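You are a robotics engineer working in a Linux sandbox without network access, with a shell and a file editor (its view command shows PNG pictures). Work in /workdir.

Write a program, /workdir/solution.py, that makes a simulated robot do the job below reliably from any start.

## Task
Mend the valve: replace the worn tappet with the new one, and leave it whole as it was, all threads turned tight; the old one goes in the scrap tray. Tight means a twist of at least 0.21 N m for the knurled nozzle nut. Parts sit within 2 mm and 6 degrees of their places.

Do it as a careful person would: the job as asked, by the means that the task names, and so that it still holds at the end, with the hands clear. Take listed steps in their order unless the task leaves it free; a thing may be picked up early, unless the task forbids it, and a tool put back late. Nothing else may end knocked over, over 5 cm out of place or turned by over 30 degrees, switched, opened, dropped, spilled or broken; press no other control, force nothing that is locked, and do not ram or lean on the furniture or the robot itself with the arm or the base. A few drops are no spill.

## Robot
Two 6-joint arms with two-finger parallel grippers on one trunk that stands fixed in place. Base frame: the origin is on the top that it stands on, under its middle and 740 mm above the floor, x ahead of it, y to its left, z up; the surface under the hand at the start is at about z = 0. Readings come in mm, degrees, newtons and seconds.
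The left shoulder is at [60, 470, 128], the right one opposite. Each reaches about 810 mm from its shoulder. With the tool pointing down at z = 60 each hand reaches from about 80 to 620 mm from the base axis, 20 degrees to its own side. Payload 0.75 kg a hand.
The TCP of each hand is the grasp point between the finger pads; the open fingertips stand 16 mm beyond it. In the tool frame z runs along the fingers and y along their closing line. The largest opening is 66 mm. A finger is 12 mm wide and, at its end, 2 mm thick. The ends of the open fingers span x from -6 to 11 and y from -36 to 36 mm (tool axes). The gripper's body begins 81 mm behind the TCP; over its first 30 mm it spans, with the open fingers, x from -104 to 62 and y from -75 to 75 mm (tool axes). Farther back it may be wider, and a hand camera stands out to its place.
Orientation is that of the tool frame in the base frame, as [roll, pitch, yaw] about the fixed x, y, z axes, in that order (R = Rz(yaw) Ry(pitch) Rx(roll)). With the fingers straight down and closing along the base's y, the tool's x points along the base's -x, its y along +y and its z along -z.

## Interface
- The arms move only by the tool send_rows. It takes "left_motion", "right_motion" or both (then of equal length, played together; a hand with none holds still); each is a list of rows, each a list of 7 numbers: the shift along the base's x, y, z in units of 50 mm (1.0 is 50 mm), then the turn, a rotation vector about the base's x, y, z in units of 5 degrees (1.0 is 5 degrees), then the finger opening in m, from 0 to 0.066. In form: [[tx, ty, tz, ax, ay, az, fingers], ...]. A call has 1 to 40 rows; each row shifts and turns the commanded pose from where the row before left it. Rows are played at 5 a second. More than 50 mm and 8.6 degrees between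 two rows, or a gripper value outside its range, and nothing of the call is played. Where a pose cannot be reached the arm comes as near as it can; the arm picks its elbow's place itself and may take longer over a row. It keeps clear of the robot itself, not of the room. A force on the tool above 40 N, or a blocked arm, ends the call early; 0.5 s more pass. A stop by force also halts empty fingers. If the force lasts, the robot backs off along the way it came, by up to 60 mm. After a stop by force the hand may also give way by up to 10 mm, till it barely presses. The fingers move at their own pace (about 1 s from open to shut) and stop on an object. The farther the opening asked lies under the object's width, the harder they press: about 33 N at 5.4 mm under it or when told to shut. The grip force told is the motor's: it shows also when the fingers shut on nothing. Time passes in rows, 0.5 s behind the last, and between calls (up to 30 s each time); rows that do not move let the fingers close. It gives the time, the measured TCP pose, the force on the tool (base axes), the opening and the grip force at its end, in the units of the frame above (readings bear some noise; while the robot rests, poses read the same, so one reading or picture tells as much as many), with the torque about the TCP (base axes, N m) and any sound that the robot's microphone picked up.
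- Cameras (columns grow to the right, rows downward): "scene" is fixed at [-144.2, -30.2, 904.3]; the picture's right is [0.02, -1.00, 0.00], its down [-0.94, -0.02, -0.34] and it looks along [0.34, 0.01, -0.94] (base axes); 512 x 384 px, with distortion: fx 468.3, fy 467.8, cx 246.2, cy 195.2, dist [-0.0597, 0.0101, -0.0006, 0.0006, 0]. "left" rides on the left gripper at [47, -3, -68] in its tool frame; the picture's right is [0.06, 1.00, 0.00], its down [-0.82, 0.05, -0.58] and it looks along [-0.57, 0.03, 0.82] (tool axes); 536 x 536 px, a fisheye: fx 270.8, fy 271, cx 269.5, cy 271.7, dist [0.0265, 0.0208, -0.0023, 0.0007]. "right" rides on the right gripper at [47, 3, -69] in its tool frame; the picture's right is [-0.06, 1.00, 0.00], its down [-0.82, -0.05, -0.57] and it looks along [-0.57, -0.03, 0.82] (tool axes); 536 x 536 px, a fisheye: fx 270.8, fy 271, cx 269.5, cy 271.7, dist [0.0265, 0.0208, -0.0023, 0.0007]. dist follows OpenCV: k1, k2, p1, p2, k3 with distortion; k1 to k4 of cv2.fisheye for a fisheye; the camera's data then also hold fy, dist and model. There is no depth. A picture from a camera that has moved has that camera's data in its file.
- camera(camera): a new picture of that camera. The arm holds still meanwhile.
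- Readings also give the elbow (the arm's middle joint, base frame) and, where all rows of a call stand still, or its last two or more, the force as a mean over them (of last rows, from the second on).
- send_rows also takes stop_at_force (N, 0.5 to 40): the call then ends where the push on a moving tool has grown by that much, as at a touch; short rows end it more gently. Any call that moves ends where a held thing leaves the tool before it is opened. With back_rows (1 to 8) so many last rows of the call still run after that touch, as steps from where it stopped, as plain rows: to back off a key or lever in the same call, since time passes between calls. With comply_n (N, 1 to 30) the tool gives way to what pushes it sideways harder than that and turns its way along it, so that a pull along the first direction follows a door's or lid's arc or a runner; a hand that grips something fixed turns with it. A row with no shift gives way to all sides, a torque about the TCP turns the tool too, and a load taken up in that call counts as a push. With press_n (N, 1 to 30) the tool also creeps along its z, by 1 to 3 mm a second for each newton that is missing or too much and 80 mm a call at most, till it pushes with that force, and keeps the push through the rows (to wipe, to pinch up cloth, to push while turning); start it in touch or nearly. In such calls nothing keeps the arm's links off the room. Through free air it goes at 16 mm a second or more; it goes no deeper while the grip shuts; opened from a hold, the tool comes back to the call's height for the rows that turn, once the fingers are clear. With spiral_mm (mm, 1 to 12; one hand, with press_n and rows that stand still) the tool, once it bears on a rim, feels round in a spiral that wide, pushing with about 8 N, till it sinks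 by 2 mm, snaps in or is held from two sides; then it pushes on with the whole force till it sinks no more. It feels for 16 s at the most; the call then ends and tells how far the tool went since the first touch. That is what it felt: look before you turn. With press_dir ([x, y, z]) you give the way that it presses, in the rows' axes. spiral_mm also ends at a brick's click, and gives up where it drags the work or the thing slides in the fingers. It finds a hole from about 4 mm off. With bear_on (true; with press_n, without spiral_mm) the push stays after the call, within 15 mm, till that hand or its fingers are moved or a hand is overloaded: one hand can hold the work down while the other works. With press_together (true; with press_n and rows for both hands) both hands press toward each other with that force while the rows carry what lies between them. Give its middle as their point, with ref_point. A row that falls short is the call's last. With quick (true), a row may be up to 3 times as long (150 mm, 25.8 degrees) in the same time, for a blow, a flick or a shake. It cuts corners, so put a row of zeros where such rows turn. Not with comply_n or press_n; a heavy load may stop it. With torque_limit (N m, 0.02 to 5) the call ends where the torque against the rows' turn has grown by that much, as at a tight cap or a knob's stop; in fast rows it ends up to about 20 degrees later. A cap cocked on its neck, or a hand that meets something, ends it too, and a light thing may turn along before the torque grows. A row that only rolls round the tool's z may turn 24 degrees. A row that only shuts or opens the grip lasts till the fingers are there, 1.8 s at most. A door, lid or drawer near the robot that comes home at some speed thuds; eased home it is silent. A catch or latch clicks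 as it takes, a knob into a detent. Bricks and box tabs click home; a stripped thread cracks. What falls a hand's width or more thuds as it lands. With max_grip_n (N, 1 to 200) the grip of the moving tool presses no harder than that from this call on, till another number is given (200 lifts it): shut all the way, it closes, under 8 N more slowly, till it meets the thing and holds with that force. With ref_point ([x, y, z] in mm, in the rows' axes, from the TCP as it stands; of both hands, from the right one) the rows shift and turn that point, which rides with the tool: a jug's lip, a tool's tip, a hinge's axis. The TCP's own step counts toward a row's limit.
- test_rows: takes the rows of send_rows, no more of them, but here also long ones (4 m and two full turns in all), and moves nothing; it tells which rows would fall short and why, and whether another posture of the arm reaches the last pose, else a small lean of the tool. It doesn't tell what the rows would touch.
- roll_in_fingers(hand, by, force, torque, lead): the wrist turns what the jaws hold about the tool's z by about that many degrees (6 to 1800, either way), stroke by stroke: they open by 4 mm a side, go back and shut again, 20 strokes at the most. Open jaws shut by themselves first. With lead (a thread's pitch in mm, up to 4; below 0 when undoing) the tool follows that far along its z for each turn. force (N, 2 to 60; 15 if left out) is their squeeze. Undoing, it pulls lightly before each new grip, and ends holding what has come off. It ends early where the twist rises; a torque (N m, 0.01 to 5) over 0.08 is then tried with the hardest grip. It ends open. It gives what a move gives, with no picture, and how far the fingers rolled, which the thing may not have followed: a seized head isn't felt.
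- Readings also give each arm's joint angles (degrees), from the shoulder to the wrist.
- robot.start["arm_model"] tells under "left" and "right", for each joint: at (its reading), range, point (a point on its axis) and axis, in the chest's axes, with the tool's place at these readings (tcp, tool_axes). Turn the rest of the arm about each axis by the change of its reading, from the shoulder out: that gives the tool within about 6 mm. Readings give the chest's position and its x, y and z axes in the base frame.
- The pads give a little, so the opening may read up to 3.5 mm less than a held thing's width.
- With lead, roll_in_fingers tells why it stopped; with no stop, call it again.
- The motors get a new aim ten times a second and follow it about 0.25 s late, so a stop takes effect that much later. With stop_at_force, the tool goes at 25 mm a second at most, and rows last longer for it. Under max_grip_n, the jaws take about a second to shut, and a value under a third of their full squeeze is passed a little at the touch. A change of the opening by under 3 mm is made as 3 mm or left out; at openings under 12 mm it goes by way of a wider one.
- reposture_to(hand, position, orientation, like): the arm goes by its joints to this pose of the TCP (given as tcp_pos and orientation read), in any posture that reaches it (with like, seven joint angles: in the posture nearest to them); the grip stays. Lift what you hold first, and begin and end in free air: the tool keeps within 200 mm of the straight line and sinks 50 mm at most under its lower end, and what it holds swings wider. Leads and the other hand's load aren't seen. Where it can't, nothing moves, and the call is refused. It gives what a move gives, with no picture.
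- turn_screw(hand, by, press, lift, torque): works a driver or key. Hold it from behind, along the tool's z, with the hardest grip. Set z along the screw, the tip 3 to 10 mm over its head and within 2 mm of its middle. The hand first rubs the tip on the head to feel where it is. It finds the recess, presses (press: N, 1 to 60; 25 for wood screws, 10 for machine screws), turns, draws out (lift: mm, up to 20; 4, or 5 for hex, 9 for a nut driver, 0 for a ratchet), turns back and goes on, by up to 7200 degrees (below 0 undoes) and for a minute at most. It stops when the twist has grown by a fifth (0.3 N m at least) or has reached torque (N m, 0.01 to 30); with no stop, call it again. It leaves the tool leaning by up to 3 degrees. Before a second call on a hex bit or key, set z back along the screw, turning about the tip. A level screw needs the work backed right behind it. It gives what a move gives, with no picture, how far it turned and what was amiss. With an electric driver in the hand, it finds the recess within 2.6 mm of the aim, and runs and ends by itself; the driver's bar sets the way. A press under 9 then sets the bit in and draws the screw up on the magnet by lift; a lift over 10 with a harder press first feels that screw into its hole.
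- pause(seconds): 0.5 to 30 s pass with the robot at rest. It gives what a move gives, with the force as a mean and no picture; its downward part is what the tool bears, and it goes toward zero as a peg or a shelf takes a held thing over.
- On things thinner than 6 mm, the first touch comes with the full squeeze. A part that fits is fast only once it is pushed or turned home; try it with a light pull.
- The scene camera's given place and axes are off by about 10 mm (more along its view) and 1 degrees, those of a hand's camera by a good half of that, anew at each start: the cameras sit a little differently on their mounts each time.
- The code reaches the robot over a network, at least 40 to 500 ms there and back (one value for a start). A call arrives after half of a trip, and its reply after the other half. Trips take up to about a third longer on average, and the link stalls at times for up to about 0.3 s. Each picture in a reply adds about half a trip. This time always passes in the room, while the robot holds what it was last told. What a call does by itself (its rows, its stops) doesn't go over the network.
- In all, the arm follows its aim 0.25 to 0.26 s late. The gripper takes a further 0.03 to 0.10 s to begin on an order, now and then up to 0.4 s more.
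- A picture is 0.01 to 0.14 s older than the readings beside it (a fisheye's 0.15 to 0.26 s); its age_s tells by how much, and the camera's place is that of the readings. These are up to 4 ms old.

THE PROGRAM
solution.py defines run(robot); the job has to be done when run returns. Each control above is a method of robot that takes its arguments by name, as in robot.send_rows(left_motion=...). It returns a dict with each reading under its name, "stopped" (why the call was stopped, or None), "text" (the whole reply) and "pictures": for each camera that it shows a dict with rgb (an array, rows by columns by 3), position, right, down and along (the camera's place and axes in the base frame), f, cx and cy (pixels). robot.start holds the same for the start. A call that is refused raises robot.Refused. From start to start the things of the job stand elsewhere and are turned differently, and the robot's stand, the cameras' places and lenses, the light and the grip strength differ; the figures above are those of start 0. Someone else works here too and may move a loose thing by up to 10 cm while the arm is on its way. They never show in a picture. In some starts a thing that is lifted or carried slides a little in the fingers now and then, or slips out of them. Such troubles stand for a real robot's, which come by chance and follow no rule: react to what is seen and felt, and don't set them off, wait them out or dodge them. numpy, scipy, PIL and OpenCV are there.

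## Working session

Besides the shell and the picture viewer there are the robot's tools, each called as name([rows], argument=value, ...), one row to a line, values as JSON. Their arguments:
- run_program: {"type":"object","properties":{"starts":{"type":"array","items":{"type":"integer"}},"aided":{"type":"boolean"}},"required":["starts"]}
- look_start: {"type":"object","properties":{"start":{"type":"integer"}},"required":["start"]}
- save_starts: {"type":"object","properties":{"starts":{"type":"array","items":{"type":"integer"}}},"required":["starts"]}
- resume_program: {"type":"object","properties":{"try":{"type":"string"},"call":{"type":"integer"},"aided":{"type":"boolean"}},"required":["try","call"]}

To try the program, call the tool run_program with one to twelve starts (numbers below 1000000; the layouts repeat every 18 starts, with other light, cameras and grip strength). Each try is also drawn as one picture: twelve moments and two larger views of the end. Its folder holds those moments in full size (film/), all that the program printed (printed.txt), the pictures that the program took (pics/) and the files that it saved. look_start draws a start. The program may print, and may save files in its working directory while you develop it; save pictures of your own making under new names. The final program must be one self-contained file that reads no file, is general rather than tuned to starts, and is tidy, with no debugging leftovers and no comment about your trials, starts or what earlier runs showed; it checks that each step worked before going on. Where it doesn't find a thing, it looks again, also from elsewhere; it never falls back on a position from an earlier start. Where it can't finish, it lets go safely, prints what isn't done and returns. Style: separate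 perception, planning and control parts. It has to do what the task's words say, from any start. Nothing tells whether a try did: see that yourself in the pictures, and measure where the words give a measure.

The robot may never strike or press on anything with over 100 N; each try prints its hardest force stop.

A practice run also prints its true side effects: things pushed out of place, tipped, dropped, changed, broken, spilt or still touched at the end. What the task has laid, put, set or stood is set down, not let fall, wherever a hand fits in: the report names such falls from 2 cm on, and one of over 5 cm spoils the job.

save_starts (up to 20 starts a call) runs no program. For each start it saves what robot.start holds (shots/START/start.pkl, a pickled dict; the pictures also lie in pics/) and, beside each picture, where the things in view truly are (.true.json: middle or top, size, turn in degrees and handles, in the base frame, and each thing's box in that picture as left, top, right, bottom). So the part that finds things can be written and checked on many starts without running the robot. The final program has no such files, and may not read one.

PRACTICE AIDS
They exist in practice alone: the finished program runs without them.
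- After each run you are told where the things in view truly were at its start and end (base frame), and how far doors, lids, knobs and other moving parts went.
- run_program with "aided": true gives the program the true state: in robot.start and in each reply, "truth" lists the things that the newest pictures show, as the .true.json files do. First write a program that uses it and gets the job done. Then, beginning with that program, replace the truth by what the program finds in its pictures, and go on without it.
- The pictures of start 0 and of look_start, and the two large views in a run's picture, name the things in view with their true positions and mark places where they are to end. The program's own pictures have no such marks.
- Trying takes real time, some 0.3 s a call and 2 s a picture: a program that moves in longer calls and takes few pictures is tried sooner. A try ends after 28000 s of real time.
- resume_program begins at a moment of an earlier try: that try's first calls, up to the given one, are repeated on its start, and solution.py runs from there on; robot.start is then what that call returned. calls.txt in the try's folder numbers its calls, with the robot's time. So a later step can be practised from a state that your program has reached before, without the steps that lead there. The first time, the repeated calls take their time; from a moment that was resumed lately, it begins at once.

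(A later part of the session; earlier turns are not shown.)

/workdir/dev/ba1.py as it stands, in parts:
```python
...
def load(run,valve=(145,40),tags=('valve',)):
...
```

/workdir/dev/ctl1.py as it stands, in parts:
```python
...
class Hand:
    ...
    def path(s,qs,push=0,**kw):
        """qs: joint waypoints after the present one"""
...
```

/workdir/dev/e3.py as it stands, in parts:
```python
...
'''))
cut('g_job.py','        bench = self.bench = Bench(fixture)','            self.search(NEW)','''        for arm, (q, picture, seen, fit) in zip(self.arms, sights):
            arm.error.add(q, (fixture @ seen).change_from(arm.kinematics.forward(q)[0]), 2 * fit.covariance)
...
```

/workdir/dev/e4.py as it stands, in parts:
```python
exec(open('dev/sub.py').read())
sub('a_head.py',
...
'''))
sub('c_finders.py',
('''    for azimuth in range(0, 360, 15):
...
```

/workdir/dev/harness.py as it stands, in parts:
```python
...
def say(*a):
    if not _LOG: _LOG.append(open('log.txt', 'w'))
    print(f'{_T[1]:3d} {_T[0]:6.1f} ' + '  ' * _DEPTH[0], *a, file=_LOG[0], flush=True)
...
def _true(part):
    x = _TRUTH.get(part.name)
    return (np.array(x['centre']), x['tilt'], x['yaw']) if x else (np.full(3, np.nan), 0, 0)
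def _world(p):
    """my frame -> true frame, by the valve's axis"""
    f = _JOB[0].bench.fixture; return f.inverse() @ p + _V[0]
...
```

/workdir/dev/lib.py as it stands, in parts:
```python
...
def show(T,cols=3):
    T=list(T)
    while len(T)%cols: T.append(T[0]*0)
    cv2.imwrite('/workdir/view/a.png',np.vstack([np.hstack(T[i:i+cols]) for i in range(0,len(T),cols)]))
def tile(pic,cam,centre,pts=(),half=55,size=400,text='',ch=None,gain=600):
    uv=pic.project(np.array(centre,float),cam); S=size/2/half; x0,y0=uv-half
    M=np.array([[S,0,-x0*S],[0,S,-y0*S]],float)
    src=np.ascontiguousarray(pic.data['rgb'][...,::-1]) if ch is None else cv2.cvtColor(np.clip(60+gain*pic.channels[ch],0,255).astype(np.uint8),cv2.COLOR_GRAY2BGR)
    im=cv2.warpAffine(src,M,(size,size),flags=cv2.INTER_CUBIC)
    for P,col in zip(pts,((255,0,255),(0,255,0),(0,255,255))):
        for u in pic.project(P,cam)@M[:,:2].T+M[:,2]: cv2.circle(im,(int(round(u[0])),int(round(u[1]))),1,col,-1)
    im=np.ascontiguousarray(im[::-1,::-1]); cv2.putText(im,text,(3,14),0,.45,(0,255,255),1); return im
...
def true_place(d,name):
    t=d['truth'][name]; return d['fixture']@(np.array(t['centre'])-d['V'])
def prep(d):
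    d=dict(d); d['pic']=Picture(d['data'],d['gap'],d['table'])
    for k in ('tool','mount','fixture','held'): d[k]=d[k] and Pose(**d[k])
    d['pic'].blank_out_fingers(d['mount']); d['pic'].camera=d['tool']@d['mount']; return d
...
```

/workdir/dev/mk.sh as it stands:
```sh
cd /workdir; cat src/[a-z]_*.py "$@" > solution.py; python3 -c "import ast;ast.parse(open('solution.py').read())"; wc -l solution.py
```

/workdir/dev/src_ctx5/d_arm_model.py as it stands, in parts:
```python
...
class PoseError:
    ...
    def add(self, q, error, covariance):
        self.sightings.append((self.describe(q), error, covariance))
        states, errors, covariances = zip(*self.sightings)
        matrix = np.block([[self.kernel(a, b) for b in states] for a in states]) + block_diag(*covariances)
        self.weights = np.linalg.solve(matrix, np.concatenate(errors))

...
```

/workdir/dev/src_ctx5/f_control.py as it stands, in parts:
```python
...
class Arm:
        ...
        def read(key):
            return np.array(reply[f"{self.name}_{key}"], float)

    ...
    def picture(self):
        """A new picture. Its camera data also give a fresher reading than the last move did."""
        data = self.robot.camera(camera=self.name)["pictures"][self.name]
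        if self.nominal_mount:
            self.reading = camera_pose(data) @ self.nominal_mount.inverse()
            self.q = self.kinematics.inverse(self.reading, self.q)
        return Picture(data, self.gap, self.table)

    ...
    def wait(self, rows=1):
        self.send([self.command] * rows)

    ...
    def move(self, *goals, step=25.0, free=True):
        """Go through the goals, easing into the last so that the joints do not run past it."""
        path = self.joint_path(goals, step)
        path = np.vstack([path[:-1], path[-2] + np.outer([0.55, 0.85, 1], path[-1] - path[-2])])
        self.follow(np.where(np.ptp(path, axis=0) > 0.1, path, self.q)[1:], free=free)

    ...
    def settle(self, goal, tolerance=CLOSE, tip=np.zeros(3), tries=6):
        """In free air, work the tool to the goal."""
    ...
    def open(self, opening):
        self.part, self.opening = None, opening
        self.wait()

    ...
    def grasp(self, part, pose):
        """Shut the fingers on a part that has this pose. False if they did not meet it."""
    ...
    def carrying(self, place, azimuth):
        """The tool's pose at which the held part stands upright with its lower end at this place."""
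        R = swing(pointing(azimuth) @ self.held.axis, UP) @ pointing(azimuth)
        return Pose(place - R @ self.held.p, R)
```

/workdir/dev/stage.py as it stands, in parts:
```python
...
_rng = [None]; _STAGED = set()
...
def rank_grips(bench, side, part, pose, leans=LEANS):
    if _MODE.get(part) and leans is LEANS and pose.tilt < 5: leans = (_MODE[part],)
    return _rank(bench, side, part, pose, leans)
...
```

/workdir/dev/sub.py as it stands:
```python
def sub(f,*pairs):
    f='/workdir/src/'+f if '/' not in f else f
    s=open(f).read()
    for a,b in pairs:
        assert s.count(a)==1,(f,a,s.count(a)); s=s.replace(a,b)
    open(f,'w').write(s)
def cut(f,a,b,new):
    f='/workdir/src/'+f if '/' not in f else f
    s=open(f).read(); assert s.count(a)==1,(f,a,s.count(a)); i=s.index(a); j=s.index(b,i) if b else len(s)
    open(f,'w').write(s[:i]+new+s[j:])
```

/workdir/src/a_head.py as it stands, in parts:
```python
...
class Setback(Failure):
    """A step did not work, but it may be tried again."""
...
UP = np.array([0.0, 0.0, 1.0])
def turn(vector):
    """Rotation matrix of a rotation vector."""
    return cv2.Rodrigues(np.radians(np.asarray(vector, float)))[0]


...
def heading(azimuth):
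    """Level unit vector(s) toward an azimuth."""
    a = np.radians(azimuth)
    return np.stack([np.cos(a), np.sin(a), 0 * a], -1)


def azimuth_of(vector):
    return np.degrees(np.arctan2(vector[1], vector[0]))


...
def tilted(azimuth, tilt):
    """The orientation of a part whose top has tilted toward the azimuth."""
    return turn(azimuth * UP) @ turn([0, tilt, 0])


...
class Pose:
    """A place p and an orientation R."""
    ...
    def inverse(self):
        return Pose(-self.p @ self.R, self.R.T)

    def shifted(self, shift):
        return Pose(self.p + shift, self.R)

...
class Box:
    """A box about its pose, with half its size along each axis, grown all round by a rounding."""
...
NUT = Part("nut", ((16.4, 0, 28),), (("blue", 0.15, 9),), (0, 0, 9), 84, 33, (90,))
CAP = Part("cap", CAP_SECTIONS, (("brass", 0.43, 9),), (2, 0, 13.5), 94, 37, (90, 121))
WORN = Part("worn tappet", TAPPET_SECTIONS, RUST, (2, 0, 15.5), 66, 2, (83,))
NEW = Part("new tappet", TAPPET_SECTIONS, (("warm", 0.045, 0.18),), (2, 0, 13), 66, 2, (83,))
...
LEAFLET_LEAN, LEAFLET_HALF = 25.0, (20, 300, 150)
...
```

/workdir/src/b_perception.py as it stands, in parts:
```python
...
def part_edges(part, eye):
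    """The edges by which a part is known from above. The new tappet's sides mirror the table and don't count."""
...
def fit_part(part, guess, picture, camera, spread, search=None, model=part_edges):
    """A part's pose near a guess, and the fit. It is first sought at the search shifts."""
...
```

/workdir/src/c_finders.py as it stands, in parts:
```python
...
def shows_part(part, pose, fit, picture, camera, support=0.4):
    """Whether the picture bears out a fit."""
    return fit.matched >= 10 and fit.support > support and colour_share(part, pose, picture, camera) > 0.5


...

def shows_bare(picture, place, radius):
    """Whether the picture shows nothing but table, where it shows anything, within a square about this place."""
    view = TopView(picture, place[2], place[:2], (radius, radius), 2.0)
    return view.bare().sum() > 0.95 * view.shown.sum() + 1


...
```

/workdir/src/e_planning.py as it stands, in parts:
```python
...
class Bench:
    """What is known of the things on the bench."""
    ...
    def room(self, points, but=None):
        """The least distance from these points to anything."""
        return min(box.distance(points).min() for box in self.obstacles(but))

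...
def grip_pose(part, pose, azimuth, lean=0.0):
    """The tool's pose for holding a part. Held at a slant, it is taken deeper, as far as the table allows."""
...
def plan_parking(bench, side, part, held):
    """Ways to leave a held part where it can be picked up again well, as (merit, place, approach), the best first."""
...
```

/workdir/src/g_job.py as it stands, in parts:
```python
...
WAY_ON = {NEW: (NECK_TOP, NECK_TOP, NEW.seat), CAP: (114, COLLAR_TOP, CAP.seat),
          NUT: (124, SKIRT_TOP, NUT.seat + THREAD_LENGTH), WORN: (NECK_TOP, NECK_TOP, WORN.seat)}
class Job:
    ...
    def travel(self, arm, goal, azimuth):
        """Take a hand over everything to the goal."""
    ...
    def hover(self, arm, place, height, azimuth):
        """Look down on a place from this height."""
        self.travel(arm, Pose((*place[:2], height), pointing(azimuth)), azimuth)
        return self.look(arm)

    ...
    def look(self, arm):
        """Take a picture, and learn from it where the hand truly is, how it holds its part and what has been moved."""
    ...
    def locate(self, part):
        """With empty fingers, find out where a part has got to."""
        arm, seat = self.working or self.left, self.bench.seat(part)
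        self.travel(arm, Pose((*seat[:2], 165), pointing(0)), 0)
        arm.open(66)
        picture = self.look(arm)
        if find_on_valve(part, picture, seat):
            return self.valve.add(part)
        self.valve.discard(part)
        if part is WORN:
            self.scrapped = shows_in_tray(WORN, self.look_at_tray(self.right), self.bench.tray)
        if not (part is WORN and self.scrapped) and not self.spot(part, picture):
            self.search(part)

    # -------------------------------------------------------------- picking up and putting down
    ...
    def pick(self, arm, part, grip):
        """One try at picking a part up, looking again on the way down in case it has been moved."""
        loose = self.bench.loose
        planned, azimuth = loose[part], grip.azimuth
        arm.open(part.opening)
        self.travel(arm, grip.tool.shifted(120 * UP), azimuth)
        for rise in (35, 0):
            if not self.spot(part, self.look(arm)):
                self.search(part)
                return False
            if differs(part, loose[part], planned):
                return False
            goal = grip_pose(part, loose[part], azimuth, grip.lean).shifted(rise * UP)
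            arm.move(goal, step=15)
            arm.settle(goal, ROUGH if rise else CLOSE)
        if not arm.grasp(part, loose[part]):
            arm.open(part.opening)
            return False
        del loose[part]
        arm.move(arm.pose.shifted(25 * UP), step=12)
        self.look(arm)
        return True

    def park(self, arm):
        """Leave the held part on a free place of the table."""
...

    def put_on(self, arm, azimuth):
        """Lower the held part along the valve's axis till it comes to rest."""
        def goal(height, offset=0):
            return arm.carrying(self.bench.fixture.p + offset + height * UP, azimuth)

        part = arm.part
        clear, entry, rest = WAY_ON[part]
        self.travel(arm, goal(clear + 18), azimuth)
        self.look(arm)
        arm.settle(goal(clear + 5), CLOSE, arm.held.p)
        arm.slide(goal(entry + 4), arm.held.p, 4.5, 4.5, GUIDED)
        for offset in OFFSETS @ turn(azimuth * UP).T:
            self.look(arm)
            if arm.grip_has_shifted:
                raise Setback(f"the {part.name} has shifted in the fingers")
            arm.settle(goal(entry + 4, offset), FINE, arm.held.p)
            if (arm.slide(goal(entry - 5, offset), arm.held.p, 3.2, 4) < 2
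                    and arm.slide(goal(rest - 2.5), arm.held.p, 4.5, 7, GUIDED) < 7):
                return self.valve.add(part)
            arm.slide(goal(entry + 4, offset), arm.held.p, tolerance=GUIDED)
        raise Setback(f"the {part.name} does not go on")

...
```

```bash
cd /workdir && python3 - <<'E'
exec(open('dev/sub.py').read())
sub('g_job.py',("        for rise in (35, 0):\n","        for rise in (35, 0) if planned.tilt < 45 else (0,):\n"))
E
for r in runs/0*; do if grep -q "left the tool" $r/log.txt 2>/dev/null; then n=$(grep -m1 "left the tool" $r/log.txt | awk '{print $1}'); echo "== $r $n: $(awk -v n=$n '$1<=n' $r/log.txt | grep -E '^ *[0-9]+ +[0-9.]+ +(put_on|draw_out|park|set_down|scrap|pick|take_off|unscrew)' | tail -1 | awk '{print $3,$4,$5}') | $(awk -v n=$n '$1<n' $r/log.txt | grep -oE '\| .* low\[[^]]*\]' | tail -1) | $(awk -v n=$n '$1>=n' $r/log.txt | grep -m1 MOVED | cut -c10-100 | tr -s ' ')"; fi; done | cut -c1-200; grep -l "left the fingers" runs/*/printed.txt | tr '\n' ' '; cat dev/drop.py
```

```text
== runs/028_start0 87: unscrew left  | | nut low[145.   40.   90.3] | 
== runs/030_start22 87: park left  | | nut low[145.2  39.8 126.9] | 
== runs/030_start29 86: park left  | | nut low[145.   41.1 129.1] | 
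== runs/030_start30 89: park left  | | nut low[145.9  40.6 127.8] | 
== runs/038_start7 191: pick left new | | new tappet low[ 75.2 244.8  24.1] | 2 !! MOVED cap [13.0, -143.0, 18.0] 30 -> [4.0, -143.0, 15.0] 0
runs/028_start0/printed.txt runs/030_start22/printed.txt runs/030_start29/printed.txt runs/030_start30/printed.txt runs/034_start69/printed.txt runs/038_start7/printed.txt def _drop(job, arm, rng, over_valve, offset):
    part = arm.part; f = job.bench.fixture.p; az = arm.azimuth
    if over_valve:
        place = f + rng.uniform(*offset) * heading(rng.uniform(0, 360)) + (WAY_ON[part][0] + rng.uniform(10, 40)) * UP
    else:
        _, place, az = plan_parking(job.bench, arm.side, part); place = place + rng.uniform(20, 50) * UP
    job.travel(arm, arm.carrying(place, az), az)
    arm.open(arm.gap + 3); arm.open(part.opening); arm.wait(8); arm.move(arm.pose.shifted(50 * UP)); job.look(arm)
    say('DROP', part.name, over_valve, _world(place).round(), _true(part)); print('DROP', part.name, over_valve, _world(place).round(), *_true(part))
    return np.linalg.norm((_true(part)[0] - _V[0])[:2]) < 3
def _photos(job, parts):
    for arm in job.arms:
        arm.open(66)
        for x, y, z, azimuth in LOOKOUTS[:3]: job.hover(arm, (x, arm.side * y), z, arm.side * azimuth)
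    for part in parts:
        c = job.bench.fixture @ (_true(part)[0] - _V[0]); say('photo', part.name, _true(part))
        if not (20 < c[0] < 260 and abs(c[1]) < 330): continue
        arm = job.left if c[1] > -20 else job.right
        for h, az in ((160, 0), (160, -90), (90, -90), (90, -30)):
            goal = Pose((c[0], c[1], max(h, c[2] + 70)), pointing(az * arm.side))
            if job.bench.room_for_hand([goal], 66, part) > 5: job.hover(arm, goal.p, goal.p[2], az * arm.side)
def _jobrun(job):
    rng = np.random.default_rng(int(abs(job.left.reading.p[0] * 10 + job.right.q[0] * 1000)))
    job.survey(); job.unscrew(job.left)
    for k in range(3):
        if not _drop(job, job.left, rng, True, (8, 24)): break
        job.valve.add(NUT); job.unscrew(job.left)
    job.take_off(job.right, CAP); _drop(job, job.right, rng, rng.random() < 0.4, (8, 16))
    job.take_off(job.right, WORN); _drop(job, job.right, rng, rng.random() < 0.5, (5, 9))
    _drop(job, job.fetch(NEW), rng, rng.random() < 0.5, (4, 8))
    job.bench.loose.clear(); _photos(job, (NUT, CAP, WORN, NEW))
Job.run = _jobrun
```

```bash
cd /workdir && cat > dev/stage2.py <<'E'
# practice only: lets each part go once just above the valve
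_STAGED = set(); _rng = [None]
_put = Job.put_on
def _put2(job, arm, azimuth):
    part = arm.part
    if part in _STAGED or _rng[0].random() < _SKIP[part]: _STAGED.add(part); return _put(job, arm, azimuth)
    _STAGED.add(part); rng = _rng[0]
    job.travel(arm, arm.carrying(job.bench.fixture.p + (WAY_ON[part][0] + rng.uniform(5, 35)) * UP, azimuth), azimuth)
    low = _world(arm.pose @ arm.held.p).round(1); gap = arm.gap
    arm.open(gap + 4); arm.wait(5); arm.open(0); arm.wait(2); arm.picture()
    say('STAGED', part.name, low, _true(part)); print('STAGED', part.name, low, *_true(part)[:2])
    if arm.gap > 1: arm.open(66)
    raise Setback(f"the {part.name} has left the fingers")
Job.put_on = _put2
_SKIP = {NEW: 0.5, CAP: 0, NUT: 0}
_srv = Job.survey
def _srv2(job):
    _rng[0] = np.random.default_rng(int(abs(job.left.reading.p[0] * 10 + job.right.q[0] * 1000))); _srv(job)
Job.survey = _srv2
E
sh dev/mk.sh dev/harness.py dev/stage2.py
```

```text
1945 solution.py
```

run_program(starts=[0,2,4,12,16,17,19,20], aided=true)

```text
start 0: the program ran to its end; ended at 498 s after 277 calls; force stops 0; side effects: none; picture: runs/039_start0/film.png
truly, at the start (base frame, mm): new tappet middle [193.0, 190.0, 24.0], turned 178.0 degrees; brass nozzle cap middle [145.0, 40.0, 109.0], turned -90.0 degrees; knurled nozzle nut middle [145.0, 40.0, 98.0], turned -90.0 degrees; scrap tray top [135.0, -210.0, 4.0], turned -90.0 degrees; leaflet middle [368.0, -22.0, 133.0], turned -87.0 degrees; tappet block middle [135.0, 240.0, 17.0], turned -90.0 degrees; scrap tray middle [135.0, -210.0, 11.0], turned -90.0 degrees; seal kit carton middle [395.0, 500.0, 43.0], turned -94.0 degrees
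truly, at the end (base frame, mm): brass nozzle cap middle [145.0, 40.0, 109.0], turned -102.0 degrees; knurled nozzle nut middle [152.0, 39.0, 115.0], turned 116.0 degrees; worn tappet middle [139.0, -205.0, 11.0], turned -62.0 degrees; scrap tray top [135.0, -210.0, 4.0], turned -90.0 degrees; tappet block middle [135.0, 240.0, 17.0], turned -90.0 degrees; scrap tray middle [135.0, -210.0, 11.0], turned -90.0 degrees; seal kit carton middle [395.0, 500.0, 43.0], turned -94.0 degrees; leaflet middle [368.0, -22.0, 133.0], turned -87.0 degrees
STAGED cap [146.5  39.2 121.6] [145.  40. 109.] 0
Setback: the cap has left the fingers.
STAGED nut [147.1  40.3 133.3] [152.  39. 115.] 31
Setback: the nut has left the fingers.
Stopped: the nut is nowhere to be seen. Not done: refit nut

start 2: the program ran to its end; ended at 659 s after 393 calls; force stops 0; side effects: none; picture: runs/039_start2/film.png
truly, at the start (base frame, mm): new tappet middle [174.0, -71.0, 24.0], turned 136.0 degrees; brass nozzle cap middle [145.0, 40.0, 109.0], turned -90.0 degrees; knurled nozzle nut middle [145.0, 40.0, 98.0], turned -90.0 degrees; scrap tray top [135.0, -210.0, 4.0], turned -90.0 degrees; leaflet middle [358.0, 95.0, 133.0], turned -85.0 degrees; scrap tray middle [135.0, -210.0, 11.0], turned -90.0 degrees; tappet block middle [135.0, 240.0, 17.0], turned -90.0 degrees
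truly, at the end (base frame, mm): brass nozzle cap middle [145.0, 40.0, 109.0], turned -81.0 degrees; knurled nozzle nut middle [145.0, 40.0, 98.0], turned -51.0 degrees; worn tappet middle [139.0, -174.0, 11.0], turned -137.0 degrees; scrap tray top [135.0, -210.0, 4.0], turned -90.0 degrees; tappet block middle [135.0, 240.0, 17.0], turned -90.0 degrees; scrap tray middle [135.0, -210.0, 11.0], turned -90.0 degrees; leaflet middle [358.0, 95.0, 133.0], turned -85.0 degrees; seal kit carton middle [395.0, 500.0, 43.0], turned -94.0 degrees
STAGED new tappet [146.6  37.9 124.9] [ 82. 106.   7.] 83
Setback: the new tappet has left the fingers.
STAGED cap [146.   38.9 142.6] [145.  40. 109.] 0
Setback: the cap has left the fingers.
STAGED nut [145.7  40.9 142.3] [145.  40. 104.] 0
Setback: the nut has left the fingers.
The valve is mended.

start 4: the program ran to its end; ended at 441 s after 275 calls; force stops 0; side effects: none; picture: runs/039_start4/film.png
truly, at the start (base frame, mm): new tappet middle [22.0, 172.0, 24.0], turned 94.0 degrees; brass nozzle cap middle [145.0, 40.0, 109.0], turned -90.0 degrees; knurled nozzle nut middle [145.0, 40.0, 98.0], turned -90.0 degrees; scrap tray top [135.0, -210.0, 4.0], turned -90.0 degrees; leaflet middle [322.0, 5.0, 133.0], turned -92.0 degrees; tappet block middle [135.0, 240.0, 17.0], turned -90.0 degrees; scrap tray middle [135.0, -210.0, 11.0], turned -90.0 degrees; seal kit carton middle [395.0, 500.0, 43.0], turned -94.0 degrees
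truly, at the end (base frame, mm): brass nozzle cap middle [145.0, 40.0, 109.0], turned -88.0 degrees; knurled nozzle nut middle [150.0, 44.0, 114.0], turned -56.0 degrees; worn tappet middle [141.0, -211.0, 11.0], turned -91.0 degrees; scrap tray top [135.0, -210.0, 4.0], turned -90.0 degrees; tappet block middle [135.0, 240.0, 17.0], turned -90.0 degrees; scrap tray middle [135.0, -210.0, 11.0], turned -90.0 degrees; seal kit carton middle [395.0, 500.0, 43.0], turned -94.0 degrees; leaflet middle [322.0, 5.0, 133.0], turned -92.0 degrees
STAGED cap [145.7  39.6 132.6] [145.  40. 109.] 0
Setback: the cap has left the fingers.
STAGED nut [145.9  41.2 150.2] [150.  44. 114.] 29
Setback: the nut has left the fingers.
Stopped: the nut is nowhere to be seen. Not done: refit nut

start 12: the program ran to its end; ended at 490 s after 331 calls; force stops 0; side effects: none; picture: runs/039_start12/film.png
truly, at the start (base frame, mm): new tappet middle [209.0, 184.0, 24.0], turned -16.0 degrees; brass nozzle cap middle [145.0, 40.0, 109.0], turned -90.0 degrees; knurled nozzle nut middle [145.0, 40.0, 98.0], turned -90.0 degrees; scrap tray top [135.0, -210.0, 4.0], turned -90.0 degrees; leaflet middle [349.0, 124.0, 133.0], turned -86.0 degrees; tappet block middle [135.0, 240.0, 17.0], turned -90.0 degrees; scrap tray middle [135.0, -210.0, 11.0], turned -90.0 degrees; seal kit carton middle [395.0, 500.0, 43.0], turned -94.0 degrees
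truly, at the end (base frame, mm): brass nozzle cap middle [145.0, 40.0, 109.0], turned -88.0 degrees; knurled nozzle nut middle [145.0, 40.0, 98.0], turned 122.0 degrees; worn tappet middle [140.0, -205.0, 11.0], turned -63.0 degrees; scrap tray top [135.0, -210.0, 4.0], turned -90.0 degrees; tappet block middle [135.0, 240.0, 17.0], turned -90.0 degrees; scrap tray middle [135.0, -210.0, 11.0], turned -90.0 degrees; leaflet middle [349.0, 124.0, 133.0], turned -86.0 degrees; seal kit carton middle [395.0, 500.0, 43.0], turned -94.0 degrees
STAGED cap [145.1  40.7 132.2] [145.  40. 109.] 0
Setback: the cap has left the fingers.
STAGED nut [145.   40.7 151.2] [145.  40. 104.] 0
Setback: the nut has left the fingers.
The valve is mended.

start 16: the program ran to its end; ended at 491 s after 315 calls; force stops 0; side effects: none; picture: runs/039_start16/film.png
truly, at the start (base frame, mm): new tappet middle [208.0, -26.0, 24.0], turned -168.0 degrees; brass nozzle cap middle [145.0, 40.0, 109.0], turned -90.0 degrees; knurled nozzle nut middle [145.0, 40.0, 98.0], turned -90.0 degrees; scrap tray top [135.0, -210.0, 4.0], turned -90.0 degrees; leaflet middle [347.0, -32.0, 133.0], turned -95.0 degrees; scrap tray middle [135.0, -210.0, 11.0], turned -90.0 degrees; tappet block middle [135.0, 240.0, 17.0], turned -90.0 degrees; seal kit carton middle [395.0, 500.0, 43.0], turned -94.0 degrees
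truly, at the end (base frame, mm): brass nozzle cap middle [145.0, 40.0, 109.0], turned -89.0 degrees; knurled nozzle nut middle [145.0, 40.0, 98.0], turned -110.0 degrees; worn tappet middle [135.0, -201.0, 11.0], turned -61.0 degrees; scrap tray top [135.0, -210.0, 4.0], turned -90.0 degrees; tappet block middle [135.0, 240.0, 17.0], turned -90.0 degrees; scrap tray middle [135.0, -210.0, 11.0], turned -90.0 degrees; leaflet middle [347.0, -32.0, 133.0], turned -95.0 degrees; seal kit carton middle [395.0, 500.0, 43.0], turned -94.0 degrees
STAGED cap [145.1  39.1 146.3] [145.  40. 109.] 0
Setback: the cap has left the fingers.
STAGED nut [146.   40.  129.7] [145.  40. 104.] 0
Setback: the nut has left the fingers.
The valve is mended.

start 17: the program ran to its end; ended at 507 s after 334 calls; force stops 0; side effects: none; picture: runs/039_start17/film.png
truly, at the start (base frame, mm): new tappet middle [163.0, -117.0, 24.0], turned -141.0 degrees; brass nozzle cap middle [145.0, 40.0, 109.0], turned -90.0 degrees; knurled nozzle nut middle [145.0, 40.0, 98.0], turned -90.0 degrees; scrap tray top [135.0, -210.0, 4.0], turned -90.0 degrees; leaflet middle [350.0, 125.0, 133.0], turned -92.0 degrees; scrap tray middle [135.0, -210.0, 11.0], turned -90.0 degrees; tappet block middle [135.0, 240.0, 17.0], turned -90.0 degrees
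truly, at the end (base frame, mm): brass nozzle cap middle [145.0, 40.0, 109.0], turned -92.0 degrees; knurled nozzle nut middle [145.0, 40.0, 98.0], turned -70.0 degrees; worn tappet middle [139.0, -219.0, 11.0], turned -106.0 degrees; scrap tray top [135.0, -210.0, 4.0], turned -90.0 degrees; tappet block middle [135.0, 240.0, 17.0], turned -90.0 degrees; scrap tray middle [135.0, -210.0, 11.0], turned -90.0 degrees; leaflet middle [350.0, 125.0, 133.0], turned -92.0 degrees; seal kit carton middle [395.0, 500.0, 43.0], turned -94.0 degrees
STAGED cap [144.7  40.2 141.3] [145.  40. 109.] 0
Setback: the cap has left the fingers.
STAGED nut [143.3  40.1 134. ] [145.  40. 104.] 0
Setback: the nut has left the fingers.
The valve is mended.

start 19: the program ran to its end; ended at 483 s after 273 calls; force stops 0; side effects: none; picture: runs/039_start19/film.png
truly, at the start (base frame, mm): new tappet middle [78.0, 139.0, 24.0], turned 78.0 degrees; brass nozzle cap middle [95.0, 40.0, 109.0], turned -90.0 degrees; knurled nozzle nut middle [95.0, 40.0, 98.0], turned -90.0 degrees; scrap tray top [85.0, -210.0, 4.0], turned -90.0 degrees; leaflet middle [302.0, 70.0, 133.0], turned -90.0 degrees; tappet block middle [85.0, 240.0, 17.0], turned -90.0 degrees; scrap tray middle [85.0, -210.0, 11.0], turned -90.0 degrees; seal kit carton middle [345.0, 500.0, 43.0], turned -94.0 degrees
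truly, at the end (base frame, mm): brass nozzle cap middle [95.0, 40.0, 109.0], turned -83.0 degrees; knurled nozzle nut middle [90.0, 44.0, 115.0], turned -63.0 degrees; worn tappet middle [76.0, -198.0, 11.0], turned 76.0 degrees; scrap tray top [85.0, -210.0, 4.0], turned -90.0 degrees; tappet block middle [85.0, 240.0, 17.0], turned -90.0 degrees; scrap tray middle [85.0, -210.0, 11.0], turned -90.0 degrees; leaflet middle [302.0, 70.0, 133.0], turned -90.0 degrees; seal kit carton middle [345.0, 500.0, 43.0], turned -94.0 degrees
STAGED cap [ 95.8  40.3 121. ] [ 95.  39. 109.] 0
Setback: the cap has left the fingers.
STAGED nut [ 93.6  39.4 140.2] [ 90.  44. 115.] 31
Setback: the nut has left the fingers.
Stopped: the nut is nowhere to be seen. Not done: refit nut

start 20: the program ran to its end; ended at 282 s after 191 calls; force stops 0; side effects: none; picture: runs/039_start20/film.png
truly, at the start (base frame, mm): new tappet middle [174.0, -71.0, 24.0], turned 136.0 degrees; brass nozzle cap middle [145.0, 40.0, 109.0], turned -90.0 degrees; knurled nozzle nut middle [145.0, 40.0, 98.0], turned -90.0 degrees; scrap tray top [135.0, -210.0, 4.0], turned -90.0 degrees; leaflet middle [358.0, 95.0, 133.0], turned -85.0 degrees; tappet block middle [135.0, 240.0, 17.0], turned -90.0 degrees; scrap tray middle [135.0, -210.0, 11.0], turned -90.0 degrees
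truly, at the end (base frame, mm): new tappet middle [247.0, 43.0, 7.0], turned -9.0 degrees; brass nozzle cap middle [-2.0, -141.0, 15.0], turned -93.0 degrees; knurled nozzle nut middle [12.0, 138.0, 14.0], turned -132.0 degrees; worn tappet middle [137.0, -205.0, 11.0], turned -62.0 degrees; scrap tray top [135.0, -210.0, 4.0], turned -90.0 degrees; tappet block middle [135.0, 240.0, 17.0], turned -90.0 degrees; scrap tray middle [135.0, -210.0, 11.0], turned -90.0 degrees; leaflet middle [358.0, 95.0, 133.0], turned -85.0 degrees; seal kit carton middle [395.0, 500.0, 43.0], turned -94.0 degrees
STAGED new tappet [143.   39.2 111.2] [247.  43.   7.] 83
Setback: the new tappet has left the fingers.
Stopped: no hand can get at the new tappet. Not done: insert new tappet, refit cap, refit nut
```

```bash
cd /workdir && cat dev/t47.py | head -20; python3 - <<'E'
exec(open('dev/sub.py').read())
sub('c_finders.py',('''def shows_bare(''','''def find_askew_nut(picture, axis):
    """The pose of the nut if it hangs askew on the cap's shoulder, else None."""
    guesses = [Pose(axis + 114.5 * UP + 6.5 * heading(azimuth), tilted(azimuth, 30)) @ Pose(-NUT.middle)
               for azimuth in range(0, 360, 20)]
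    pose, fit = max((fit_part(NUT, guess, picture, picture.camera, (2, 2, 2, 6, 6, 6)) for guess in guesses),
                    key=lambda found: found[1].matched)
    return pose if shows_part(NUT, pose, fit, picture, picture.camera, 0.55) else None


def shows_bare('''))
E
cat > dev/t56.py <<'E'
exec(open('/workdir/dev/lib.py').read())
T=[]
for s in (0,4,19,20):
  L=pickle.load(open(f'runs/039_start{s}/looks.pkl','rb'))
  L=[d for d in L if (d['truth']['nut']['tilt']>20 or s==20 and d['call']>170) and not d['part']][:1]
  for d in L:
    p=prep(d); pic=p['pic']; c=true_place(p,'nut'); pose=find_askew_nut(pic,p['fixture'].p)
    print(s,d['call'],pose and ((pose@NUT.middle-c),pose.tilt,azimuth_of(pose.axis),azimuth_of(c-p['fixture'].p)))
    T.append(tile(pic,pic.camera,p['fixture'].p+112*UP,[pose@part_edges(NUT,pose.inverse()@pic.camera.p).points] if pose else [],90,300))
show(T,4)
E
python3 dev/t56.py
```

```text
exec(open('/workdir/dev/lib.py').read())
import time
L=load_looks("035_start74"); pics=[d["pic"] for d in L if d["tool"].p[2]>170]; b=Bench(L[0]["fixture"],find_tray(pics),find_block(pics),find_leaflet(pics))
W=lambda x,y:b.fixture@(np.array([x,y,0])-L[0]['V'])
def case(part,pose,side):
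    t=time.time(); b.loose={part:pose}; G=rank_grips(b,side,part,pose); t1=time.time()-t
    if not G: return print(part.name,pose.p.round(),'no grip')
    g=G[0]; held=g.tool.inverse()@pose; b.loose={}; t=time.time(); P=next(plan_parking(b,side,part,held),None)
    print(part.name,pose.p.round(),f'tilt {pose.tilt:.0f} to {azimuth_of(pose.axis):.0f} | az {g.azimuth:.0f} lean {g.lean} room {g.room:.0f} z {g.tool.p[2]:.0f} ({t1:.1f}s) | wanted {upright_lean(held):.0f}',P and f'park {P[1]} az {P[2].azimuth} lean {P[2].lean:.0f} room {P[2].room:.0f} z {P[2].tool.p[2]:.0f}',f'({time.time()-t:.1f}s)')
for part in (NUT,CAP,NEW):
    case(part,Pose(W(190,150)),1); case(part,Pose(W(224-part.radius+10,237)),1); case(part,Pose(W(205,40)),1); case(part,Pose(W(62,10)),1)
    for az in (0,60,120,180,240,300):
        case(part,part.resting(W(170,150),tilted(az,part.tilts[1])),1)
    case(part,part.resting(W(150,-90),tilted(0,part.tilts[1])),-1)
case(NUT,NUT.resting(W(170,150),tilted(0,180)),1)
0 245 (array([-0.45,  0.28,  0.71]), np.float64(32.61435211513638), np.float64(-0.8009745241651537), np.float64(-8.034710576279842))
4 243 (array([ 0.02, -0.52,  1.09]), np.float64(29.182983907786213), np.float64(36.01650372983961), np.float64(38.33350698157508))
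19 241 (array([ 0.17, -0.13,  0.45]), np.float64(30.111553438507404), np.float64(143.83536893598625), np.float64(141.76131917150857))
20 171 None
```

View /workdir/view/a.png

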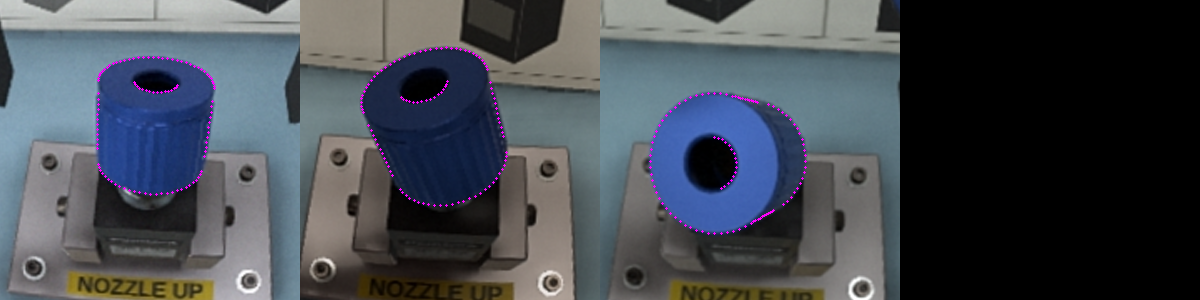

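```bash
cd /workdir && python3 - <<'E'
exec(open('dev/sub.py').read())
sub('g_job.py',('''        self.valve.discard(part)
        if part is WORN:''','''        self.valve.discard(part)
        askew = part is NUT and find_askew_nut(picture, self.bench.fixture.p)
        if askew:
            self.lift_askew_nut(arm, askew)
            return self.park(arm)
        if part is WORN:'''),
('''    def put_on(self, arm, azimuth):''','''    def lift_askew_nut(self, arm, pose):
        azimuth = (azimuth_of(pose.axis) + 90) % 180 - 90
        grip = grip_pose(NUT, pose, azimuth)
        self.hover(arm, grip.p, grip.p[2] + 45, azimuth)
        arm.move(grip, step=10)
        arm.settle(grip)
        if not arm.grasp(NUT, pose):
            raise Setback("the nut could not be grasped")
        arm.move(arm.pose.shifted(40 * UP), step=8)
        self.look(arm)

    def put_on(self, arm, azimuth):'''))
E
cat > dev/t57.py <<'E'
exec(open('/workdir/dev/lib.py').read())
import re,os
from multiprocessing import Pool
from collections import Counter
def benches():
    B={}
    for r in sorted(os.listdir('runs')):
        if r[:3]<'030' or not os.path.exists(f'runs/{r}/looks.pkl'): continue
        k=int(r.split('start')[1])%18
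        if k in B: continue
        L=pickle.load(open(f'runs/{r}/looks.pkl','rb')); t=[d for d in L if d['V'] is not None][0]['truth']; t2=L[-1]['truth']; V=L[-1]['V']
        if 'leaflet' not in t2: continue
        lf=t2['leaflet']; yaw=lf['yaw']+90; c=np.array(lf['centre'])
        foot=Pose(c*[1,1,0]-(133*np.tan(np.radians(25))+2)*heading(yaw),turn(yaw*UP)@turn([0,25,0]))
        B[k]=(Bench(Pose(V),Box(Pose(V+[-10,-250,11],turn(90*UP)),np.array([60,45,11])),Box(Pose(V+[-10,200,17],turn(90*UP)),np.array([46,24.5,17])),Box(foot@Pose((20,0,150)),np.array(LEAFLET_HALF))),np.array(t['new tappet']['centre'])*[1,1,0])
    return B
def work(a):
    k,(b,new)=a; rng=np.random.default_rng(k); out=[]
    b.loose={NEW:Pose(new)}
    places={NEW:new}
    places[NUT]=next(plan_parking(b,1,NUT,grip_pose(NUT,Pose(),0).inverse()))[1]; b.loose[NUT]=Pose(places[NUT])
    places[CAP]=max((next(plan_parking(b,s,CAP,grip_pose(CAP,Pose(),0).inverse()))[:2] for s in (1,-1)),key=lambda p:p[0])[1]; b.loose[CAP]=Pose(places[CAP])
    for part,p0 in places.items():
        n=0
        while n<14:
            p=p0+rng.uniform(50,100)*heading(rng.uniform(0,360))
            if b.room(p+np.outer([8,25,40],UP),part)<part.radius+6: continue
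            n+=1; G=rank_grips(b,1 if p[1]>-20 else -1,part,Pose(p)) or rank_grips(b,-1 if p[1]>-20 else 1,part,Pose(p))
            out.append((part.name,'none' if not G else 'lean' if G[0].lean else 'ok',k,p.round()[:2].tolist()))
    return out,{p.name[:3]:v[:2].round().astype(int).tolist() for p,v in places.items()}
if __name__=='__main__':
    B=benches()
    with Pool(2) as P: R=P.map(work,list(B.items()))
    for k,(o,pl) in sorted(zip(B,R)): print(k,pl,[(x[0][:3],x[3]) for x in o if x[1]=='none'])
    print(Counter(x[:2] for o,_ in R for x in o))
E
time python3 dev/t57.py
```

```text
0 {'new': [193, 190], 'nut': [20, 140], 'cap': [0, -140]} []
1 {'new': [78, 139], 'nut': [0, 160], 'cap': [160, 160]} []
2 {'new': [174, -71], 'nut': [20, 140], 'cap': [0, -140]} []
3 {'new': [191, 129], 'nut': [20, 140], 'cap': [0, -140]} []
4 {'new': [22, 172], 'nut': [20, 280], 'cap': [0, -140]} []
5 {'new': [128, 156], 'nut': [20, 140], 'cap': [0, -140]} []
6 {'new': [37, -91], 'nut': [0, 160], 'cap': [160, 160]} []
7 {'new': [76, 243], 'nut': [20, 140], 'cap': [0, -140]} []
8 {'new': [161, 164], 'nut': [20, 140], 'cap': [0, -140]} []
9 {'new': [82, 127], 'nut': [0, 200], 'cap': [0, -140]} []
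10 {'new': [198, 72], 'nut': [20, 140], 'cap': [0, -140]} []
11 {'new': [142, 155], 'nut': [20, 140], 'cap': [0, -140]} []
12 {'new': [209, 184], 'nut': [20, 140], 'cap': [0, -140]} []
13 {'new': [30, 261], 'nut': [20, 140], 'cap': [0, -140]} []
14 {'new': [170, 168], 'nut': [20, 140], 'cap': [0, -140]} []
15 {'new': [196, 209], 'nut': [20, 140], 'cap': [0, -140]} []
16 {'new': [208, -26], 'nut': [20, 140], 'cap': [0, -140]} []
17 {'new': [163, -117], 'nut': [20, 140], 'cap': [0, -140]} []
Counter({('new tappet', 'ok'): 229, ('nut', 'ok'): 222, ('cap', 'ok'): 210, ('cap', 'lean'): 42, ('nut', 'lean'): 30, ('new tappet', 'lean'): 23})
real	4m14.240s
user	8m22.726s
sys	0m0.673s
```

```bash
cd /workdir && sed -i 's/_SKIP = {NEW: 0.5, CAP: 0, NUT: 0}/_SKIP = {NEW: 1, CAP: 0, NUT: 0}/; s/job.bench.fixture.p + (WAY_ON/job.bench.fixture.p + 2.6 * heading(rng.uniform(0, 360)) + (WAY_ON/' dev/stage2.py && sh dev/mk.sh dev/harness.py dev/stage2.py
```

```text
1969 solution.py
```

run_program(starts=[0,4,19,23,24], aided=true)

```text
start 0: the program ran to its end; ended at 448 s after 249 calls; force stops 0; side effects: none; picture: runs/040_start0/film.png
truly, at the start (base frame, mm): new tappet middle [193.0, 190.0, 24.0], turned 178.0 degrees; brass nozzle cap middle [145.0, 40.0, 109.0], turned -90.0 degrees; knurled nozzle nut middle [145.0, 40.0, 98.0], turned -90.0 degrees; scrap tray top [135.0, -210.0, 4.0], turned -90.0 degrees; leaflet middle [368.0, -22.0, 133.0], turned -87.0 degrees; tappet block middle [135.0, 240.0, 17.0], turned -90.0 degrees; scrap tray middle [135.0, -210.0, 11.0], turned -90.0 degrees; seal kit carton middle [395.0, 500.0, 43.0], turned -94.0 degrees
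truly, at the end (base frame, mm): new tappet middle [145.0, 40.0, 90.0], turned 145.0 degrees; brass nozzle cap middle [149.0, 48.0, 114.0], turned -86.0 degrees; knurled nozzle nut middle [7.0, 138.0, 14.0], turned 30.0 degrees; worn tappet middle [137.0, -202.0, 11.0], turned -61.0 degrees; scrap tray top [135.0, -210.0, 4.0], turned -90.0 degrees; tappet block middle [135.0, 240.0, 17.0], turned -90.0 degrees; scrap tray middle [135.0, -210.0, 11.0], turned -90.0 degrees; seal kit carton middle [395.0, 500.0, 43.0], turned -94.0 degrees; leaflet middle [368.0, -22.0, 133.0], turned -87.0 degrees
STAGED cap [146.6  42.4 132. ] [149.  48. 114.] 33
Setback: the cap has left the fingers.
Stopped: the cap is nowhere to be seen. Not done: refit cap, refit nut

start 4: the program ran to its end; ended at 567 s after 390 calls; force stops 0; side effects: none; picture: runs/040_start4/film.png
truly, at the start (base frame, mm): new tappet middle [22.0, 172.0, 24.0], turned 94.0 degrees; brass nozzle cap middle [145.0, 40.0, 109.0], turned -90.0 degrees; knurled nozzle nut middle [145.0, 40.0, 98.0], turned -90.0 degrees; scrap tray top [135.0, -210.0, 4.0], turned -90.0 degrees; leaflet middle [322.0, 5.0, 133.0], turned -92.0 degrees; tappet block middle [135.0, 240.0, 17.0], turned -90.0 degrees; scrap tray middle [135.0, -210.0, 11.0], turned -90.0 degrees; seal kit carton middle [395.0, 500.0, 43.0], turned -94.0 degrees
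truly, at the end (base frame, mm): brass nozzle cap middle [145.0, 41.0, 109.0], turned -156.0 degrees; knurled nozzle nut middle [145.0, 40.0, 98.0], turned -72.0 degrees; worn tappet middle [140.0, -214.0, 11.0], turned -93.0 degrees; scrap tray top [135.0, -210.0, 4.0], turned -90.0 degrees; tappet block middle [135.0, 240.0, 17.0], turned -90.0 degrees; scrap tray middle [135.0, -210.0, 11.0], turned -90.0 degrees; seal kit carton middle [395.0, 500.0, 43.0], turned -94.0 degrees; leaflet middle [322.0, 5.0, 133.0], turned -92.0 degrees
STAGED cap [142.8  38.4 128.4] [  33. -112.   11.] 90
Setback: the cap has left the fingers.
STAGED nut [148.   38.6 137.9] [145.  40. 104.] 0
Setback: the nut has left the fingers.
The valve is mended.

start 19: the program ran to its end; ended at 591 s after 369 calls; force stops 0; side effects: none; picture: runs/040_start19/film.png
truly, at the start (base frame, mm): new tappet middle [78.0, 139.0, 24.0], turned 78.0 degrees; brass nozzle cap middle [95.0, 40.0, 109.0], turned -90.0 degrees; knurled nozzle nut middle [95.0, 40.0, 98.0], turned -90.0 degrees; scrap tray top [85.0, -210.0, 4.0], turned -90.0 degrees; leaflet middle [302.0, 70.0, 133.0], turned -90.0 degrees; tappet block middle [85.0, 240.0, 17.0], turned -90.0 degrees; scrap tray middle [85.0, -210.0, 11.0], turned -90.0 degrees; seal kit carton middle [345.0, 500.0, 43.0], turned -94.0 degrees
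truly, at the end (base frame, mm): brass nozzle cap middle [95.0, 39.0, 109.0], turned -83.0 degrees; knurled nozzle nut middle [95.0, 40.0, 98.0], turned -73.0 degrees; worn tappet middle [83.0, -214.0, 11.0], turned -60.0 degrees; scrap tray top [85.0, -210.0, 4.0], turned -90.0 degrees; tappet block middle [85.0, 240.0, 17.0], turned -90.0 degrees; scrap tray middle [85.0, -210.0, 11.0], turned -90.0 degrees; leaflet middle [302.0, 70.0, 133.0], turned -90.0 degrees; seal kit carton middle [345.0, 500.0, 43.0], turned -94.0 degrees
STAGED cap [ 97.2  40.8 142.6] [ 95.  40. 109.] 0
Setback: the cap has left the fingers.
STAGED nut [ 94.1  42.8 157.4] [ 93.  45. 115.] 27
Setback: the nut has left the fingers.
The valve is mended.

start 23: the program ran to its end; ended at 324 s after 219 calls; force stops 0; side effects: none; picture: runs/040_start23/film.png
truly, at the start (base frame, mm): new tappet middle [128.0, 156.0, 24.0], turned 8.0 degrees; brass nozzle cap middle [145.0, 40.0, 109.0], turned -90.0 degrees; knurled nozzle nut middle [145.0, 40.0, 98.0], turned -90.0 degrees; scrap tray top [135.0, -210.0, 4.0], turned -90.0 degrees; leaflet middle [349.0, -9.0, 133.0], turned -96.0 degrees; tappet block middle [135.0, 240.0, 17.0], turned -90.0 degrees; scrap tray middle [135.0, -210.0, 11.0], turned -90.0 degrees; seal kit carton middle [395.0, 500.0, 43.0], turned -94.0 degrees
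truly, at the end (base frame, mm): new tappet middle [145.0, 40.0, 90.0], turned -129.0 degrees; brass nozzle cap middle [246.0, 82.0, 11.0], turned -55.0 degrees; knurled nozzle nut middle [21.0, 157.0, 14.0], turned 30.0 degrees; worn tappet middle [138.0, -212.0, 11.0], turned 143.0 degrees; scrap tray top [135.0, -210.0, 4.0], turned -90.0 degrees; tappet block middle [135.0, 240.0, 17.0], turned -90.0 degrees; scrap tray middle [135.0, -210.0, 11.0], turned -90.0 degrees; seal kit carton middle [395.0, 500.0, 43.0], turned -94.0 degrees; leaflet middle [350.0, -9.0, 133.0], turned -96.0 degrees
STAGED cap [148.7  40.3 129.5] [246.  82.  11.] 90
Setback: the cap has left the fingers.
Stopped: no hand can get at the cap. Not done: refit cap, refit nut

start 24: the program ran to its end; ended at 349 s after 238 calls; force stops 0; side effects: none; picture: runs/040_start24/film.png
truly, at the start (base frame, mm): new tappet middle [37.0, -91.0, 24.0], turned -66.0 degrees; knurled nozzle nut middle [95.0, 40.0, 98.0], turned -90.0 degrees; scrap tray top [85.0, -210.0, 4.0], turned -90.0 degrees; seal kit carton middle [345.0, 500.0, 43.0], turned -94.0 degrees; leaflet middle [290.0, 13.0, 133.0], turned -89.0 degrees; scrap tray middle [85.0, -210.0, 11.0], turned -90.0 degrees; tappet block middle [85.0, 240.0, 17.0], turned -90.0 degrees
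truly, at the end (base frame, mm): new tappet middle [95.0, 40.0, 90.0], turned 9.0 degrees; brass nozzle cap middle [150.0, 66.0, 11.0], turned -142.0 degrees; knurled nozzle nut middle [-1.0, 156.0, 14.0], turned 33.0 degrees; worn tappet middle [76.0, -197.0, 11.0], turned 98.0 degrees; scrap tray top [85.0, -210.0, 4.0], turned -90.0 degrees; tappet block middle [85.0, 240.0, 17.0], turned -90.0 degrees; scrap tray middle [85.0, -210.0, 11.0], turned -90.0 degrees; seal kit carton middle [345.0, 500.0, 43.0], turned -94.0 degrees; leaflet middle [291.0, 13.0, 133.0], turned -89.0 degrees
Setback: the worn tappet does not show on the valve.
STAGED cap [ 98.9  39.2 128.4] [150.  66.  11.] 90
Setback: the cap has left the fingers.
Stopped: no hand can get at the cap. Not done: refit cap, refit nut
```

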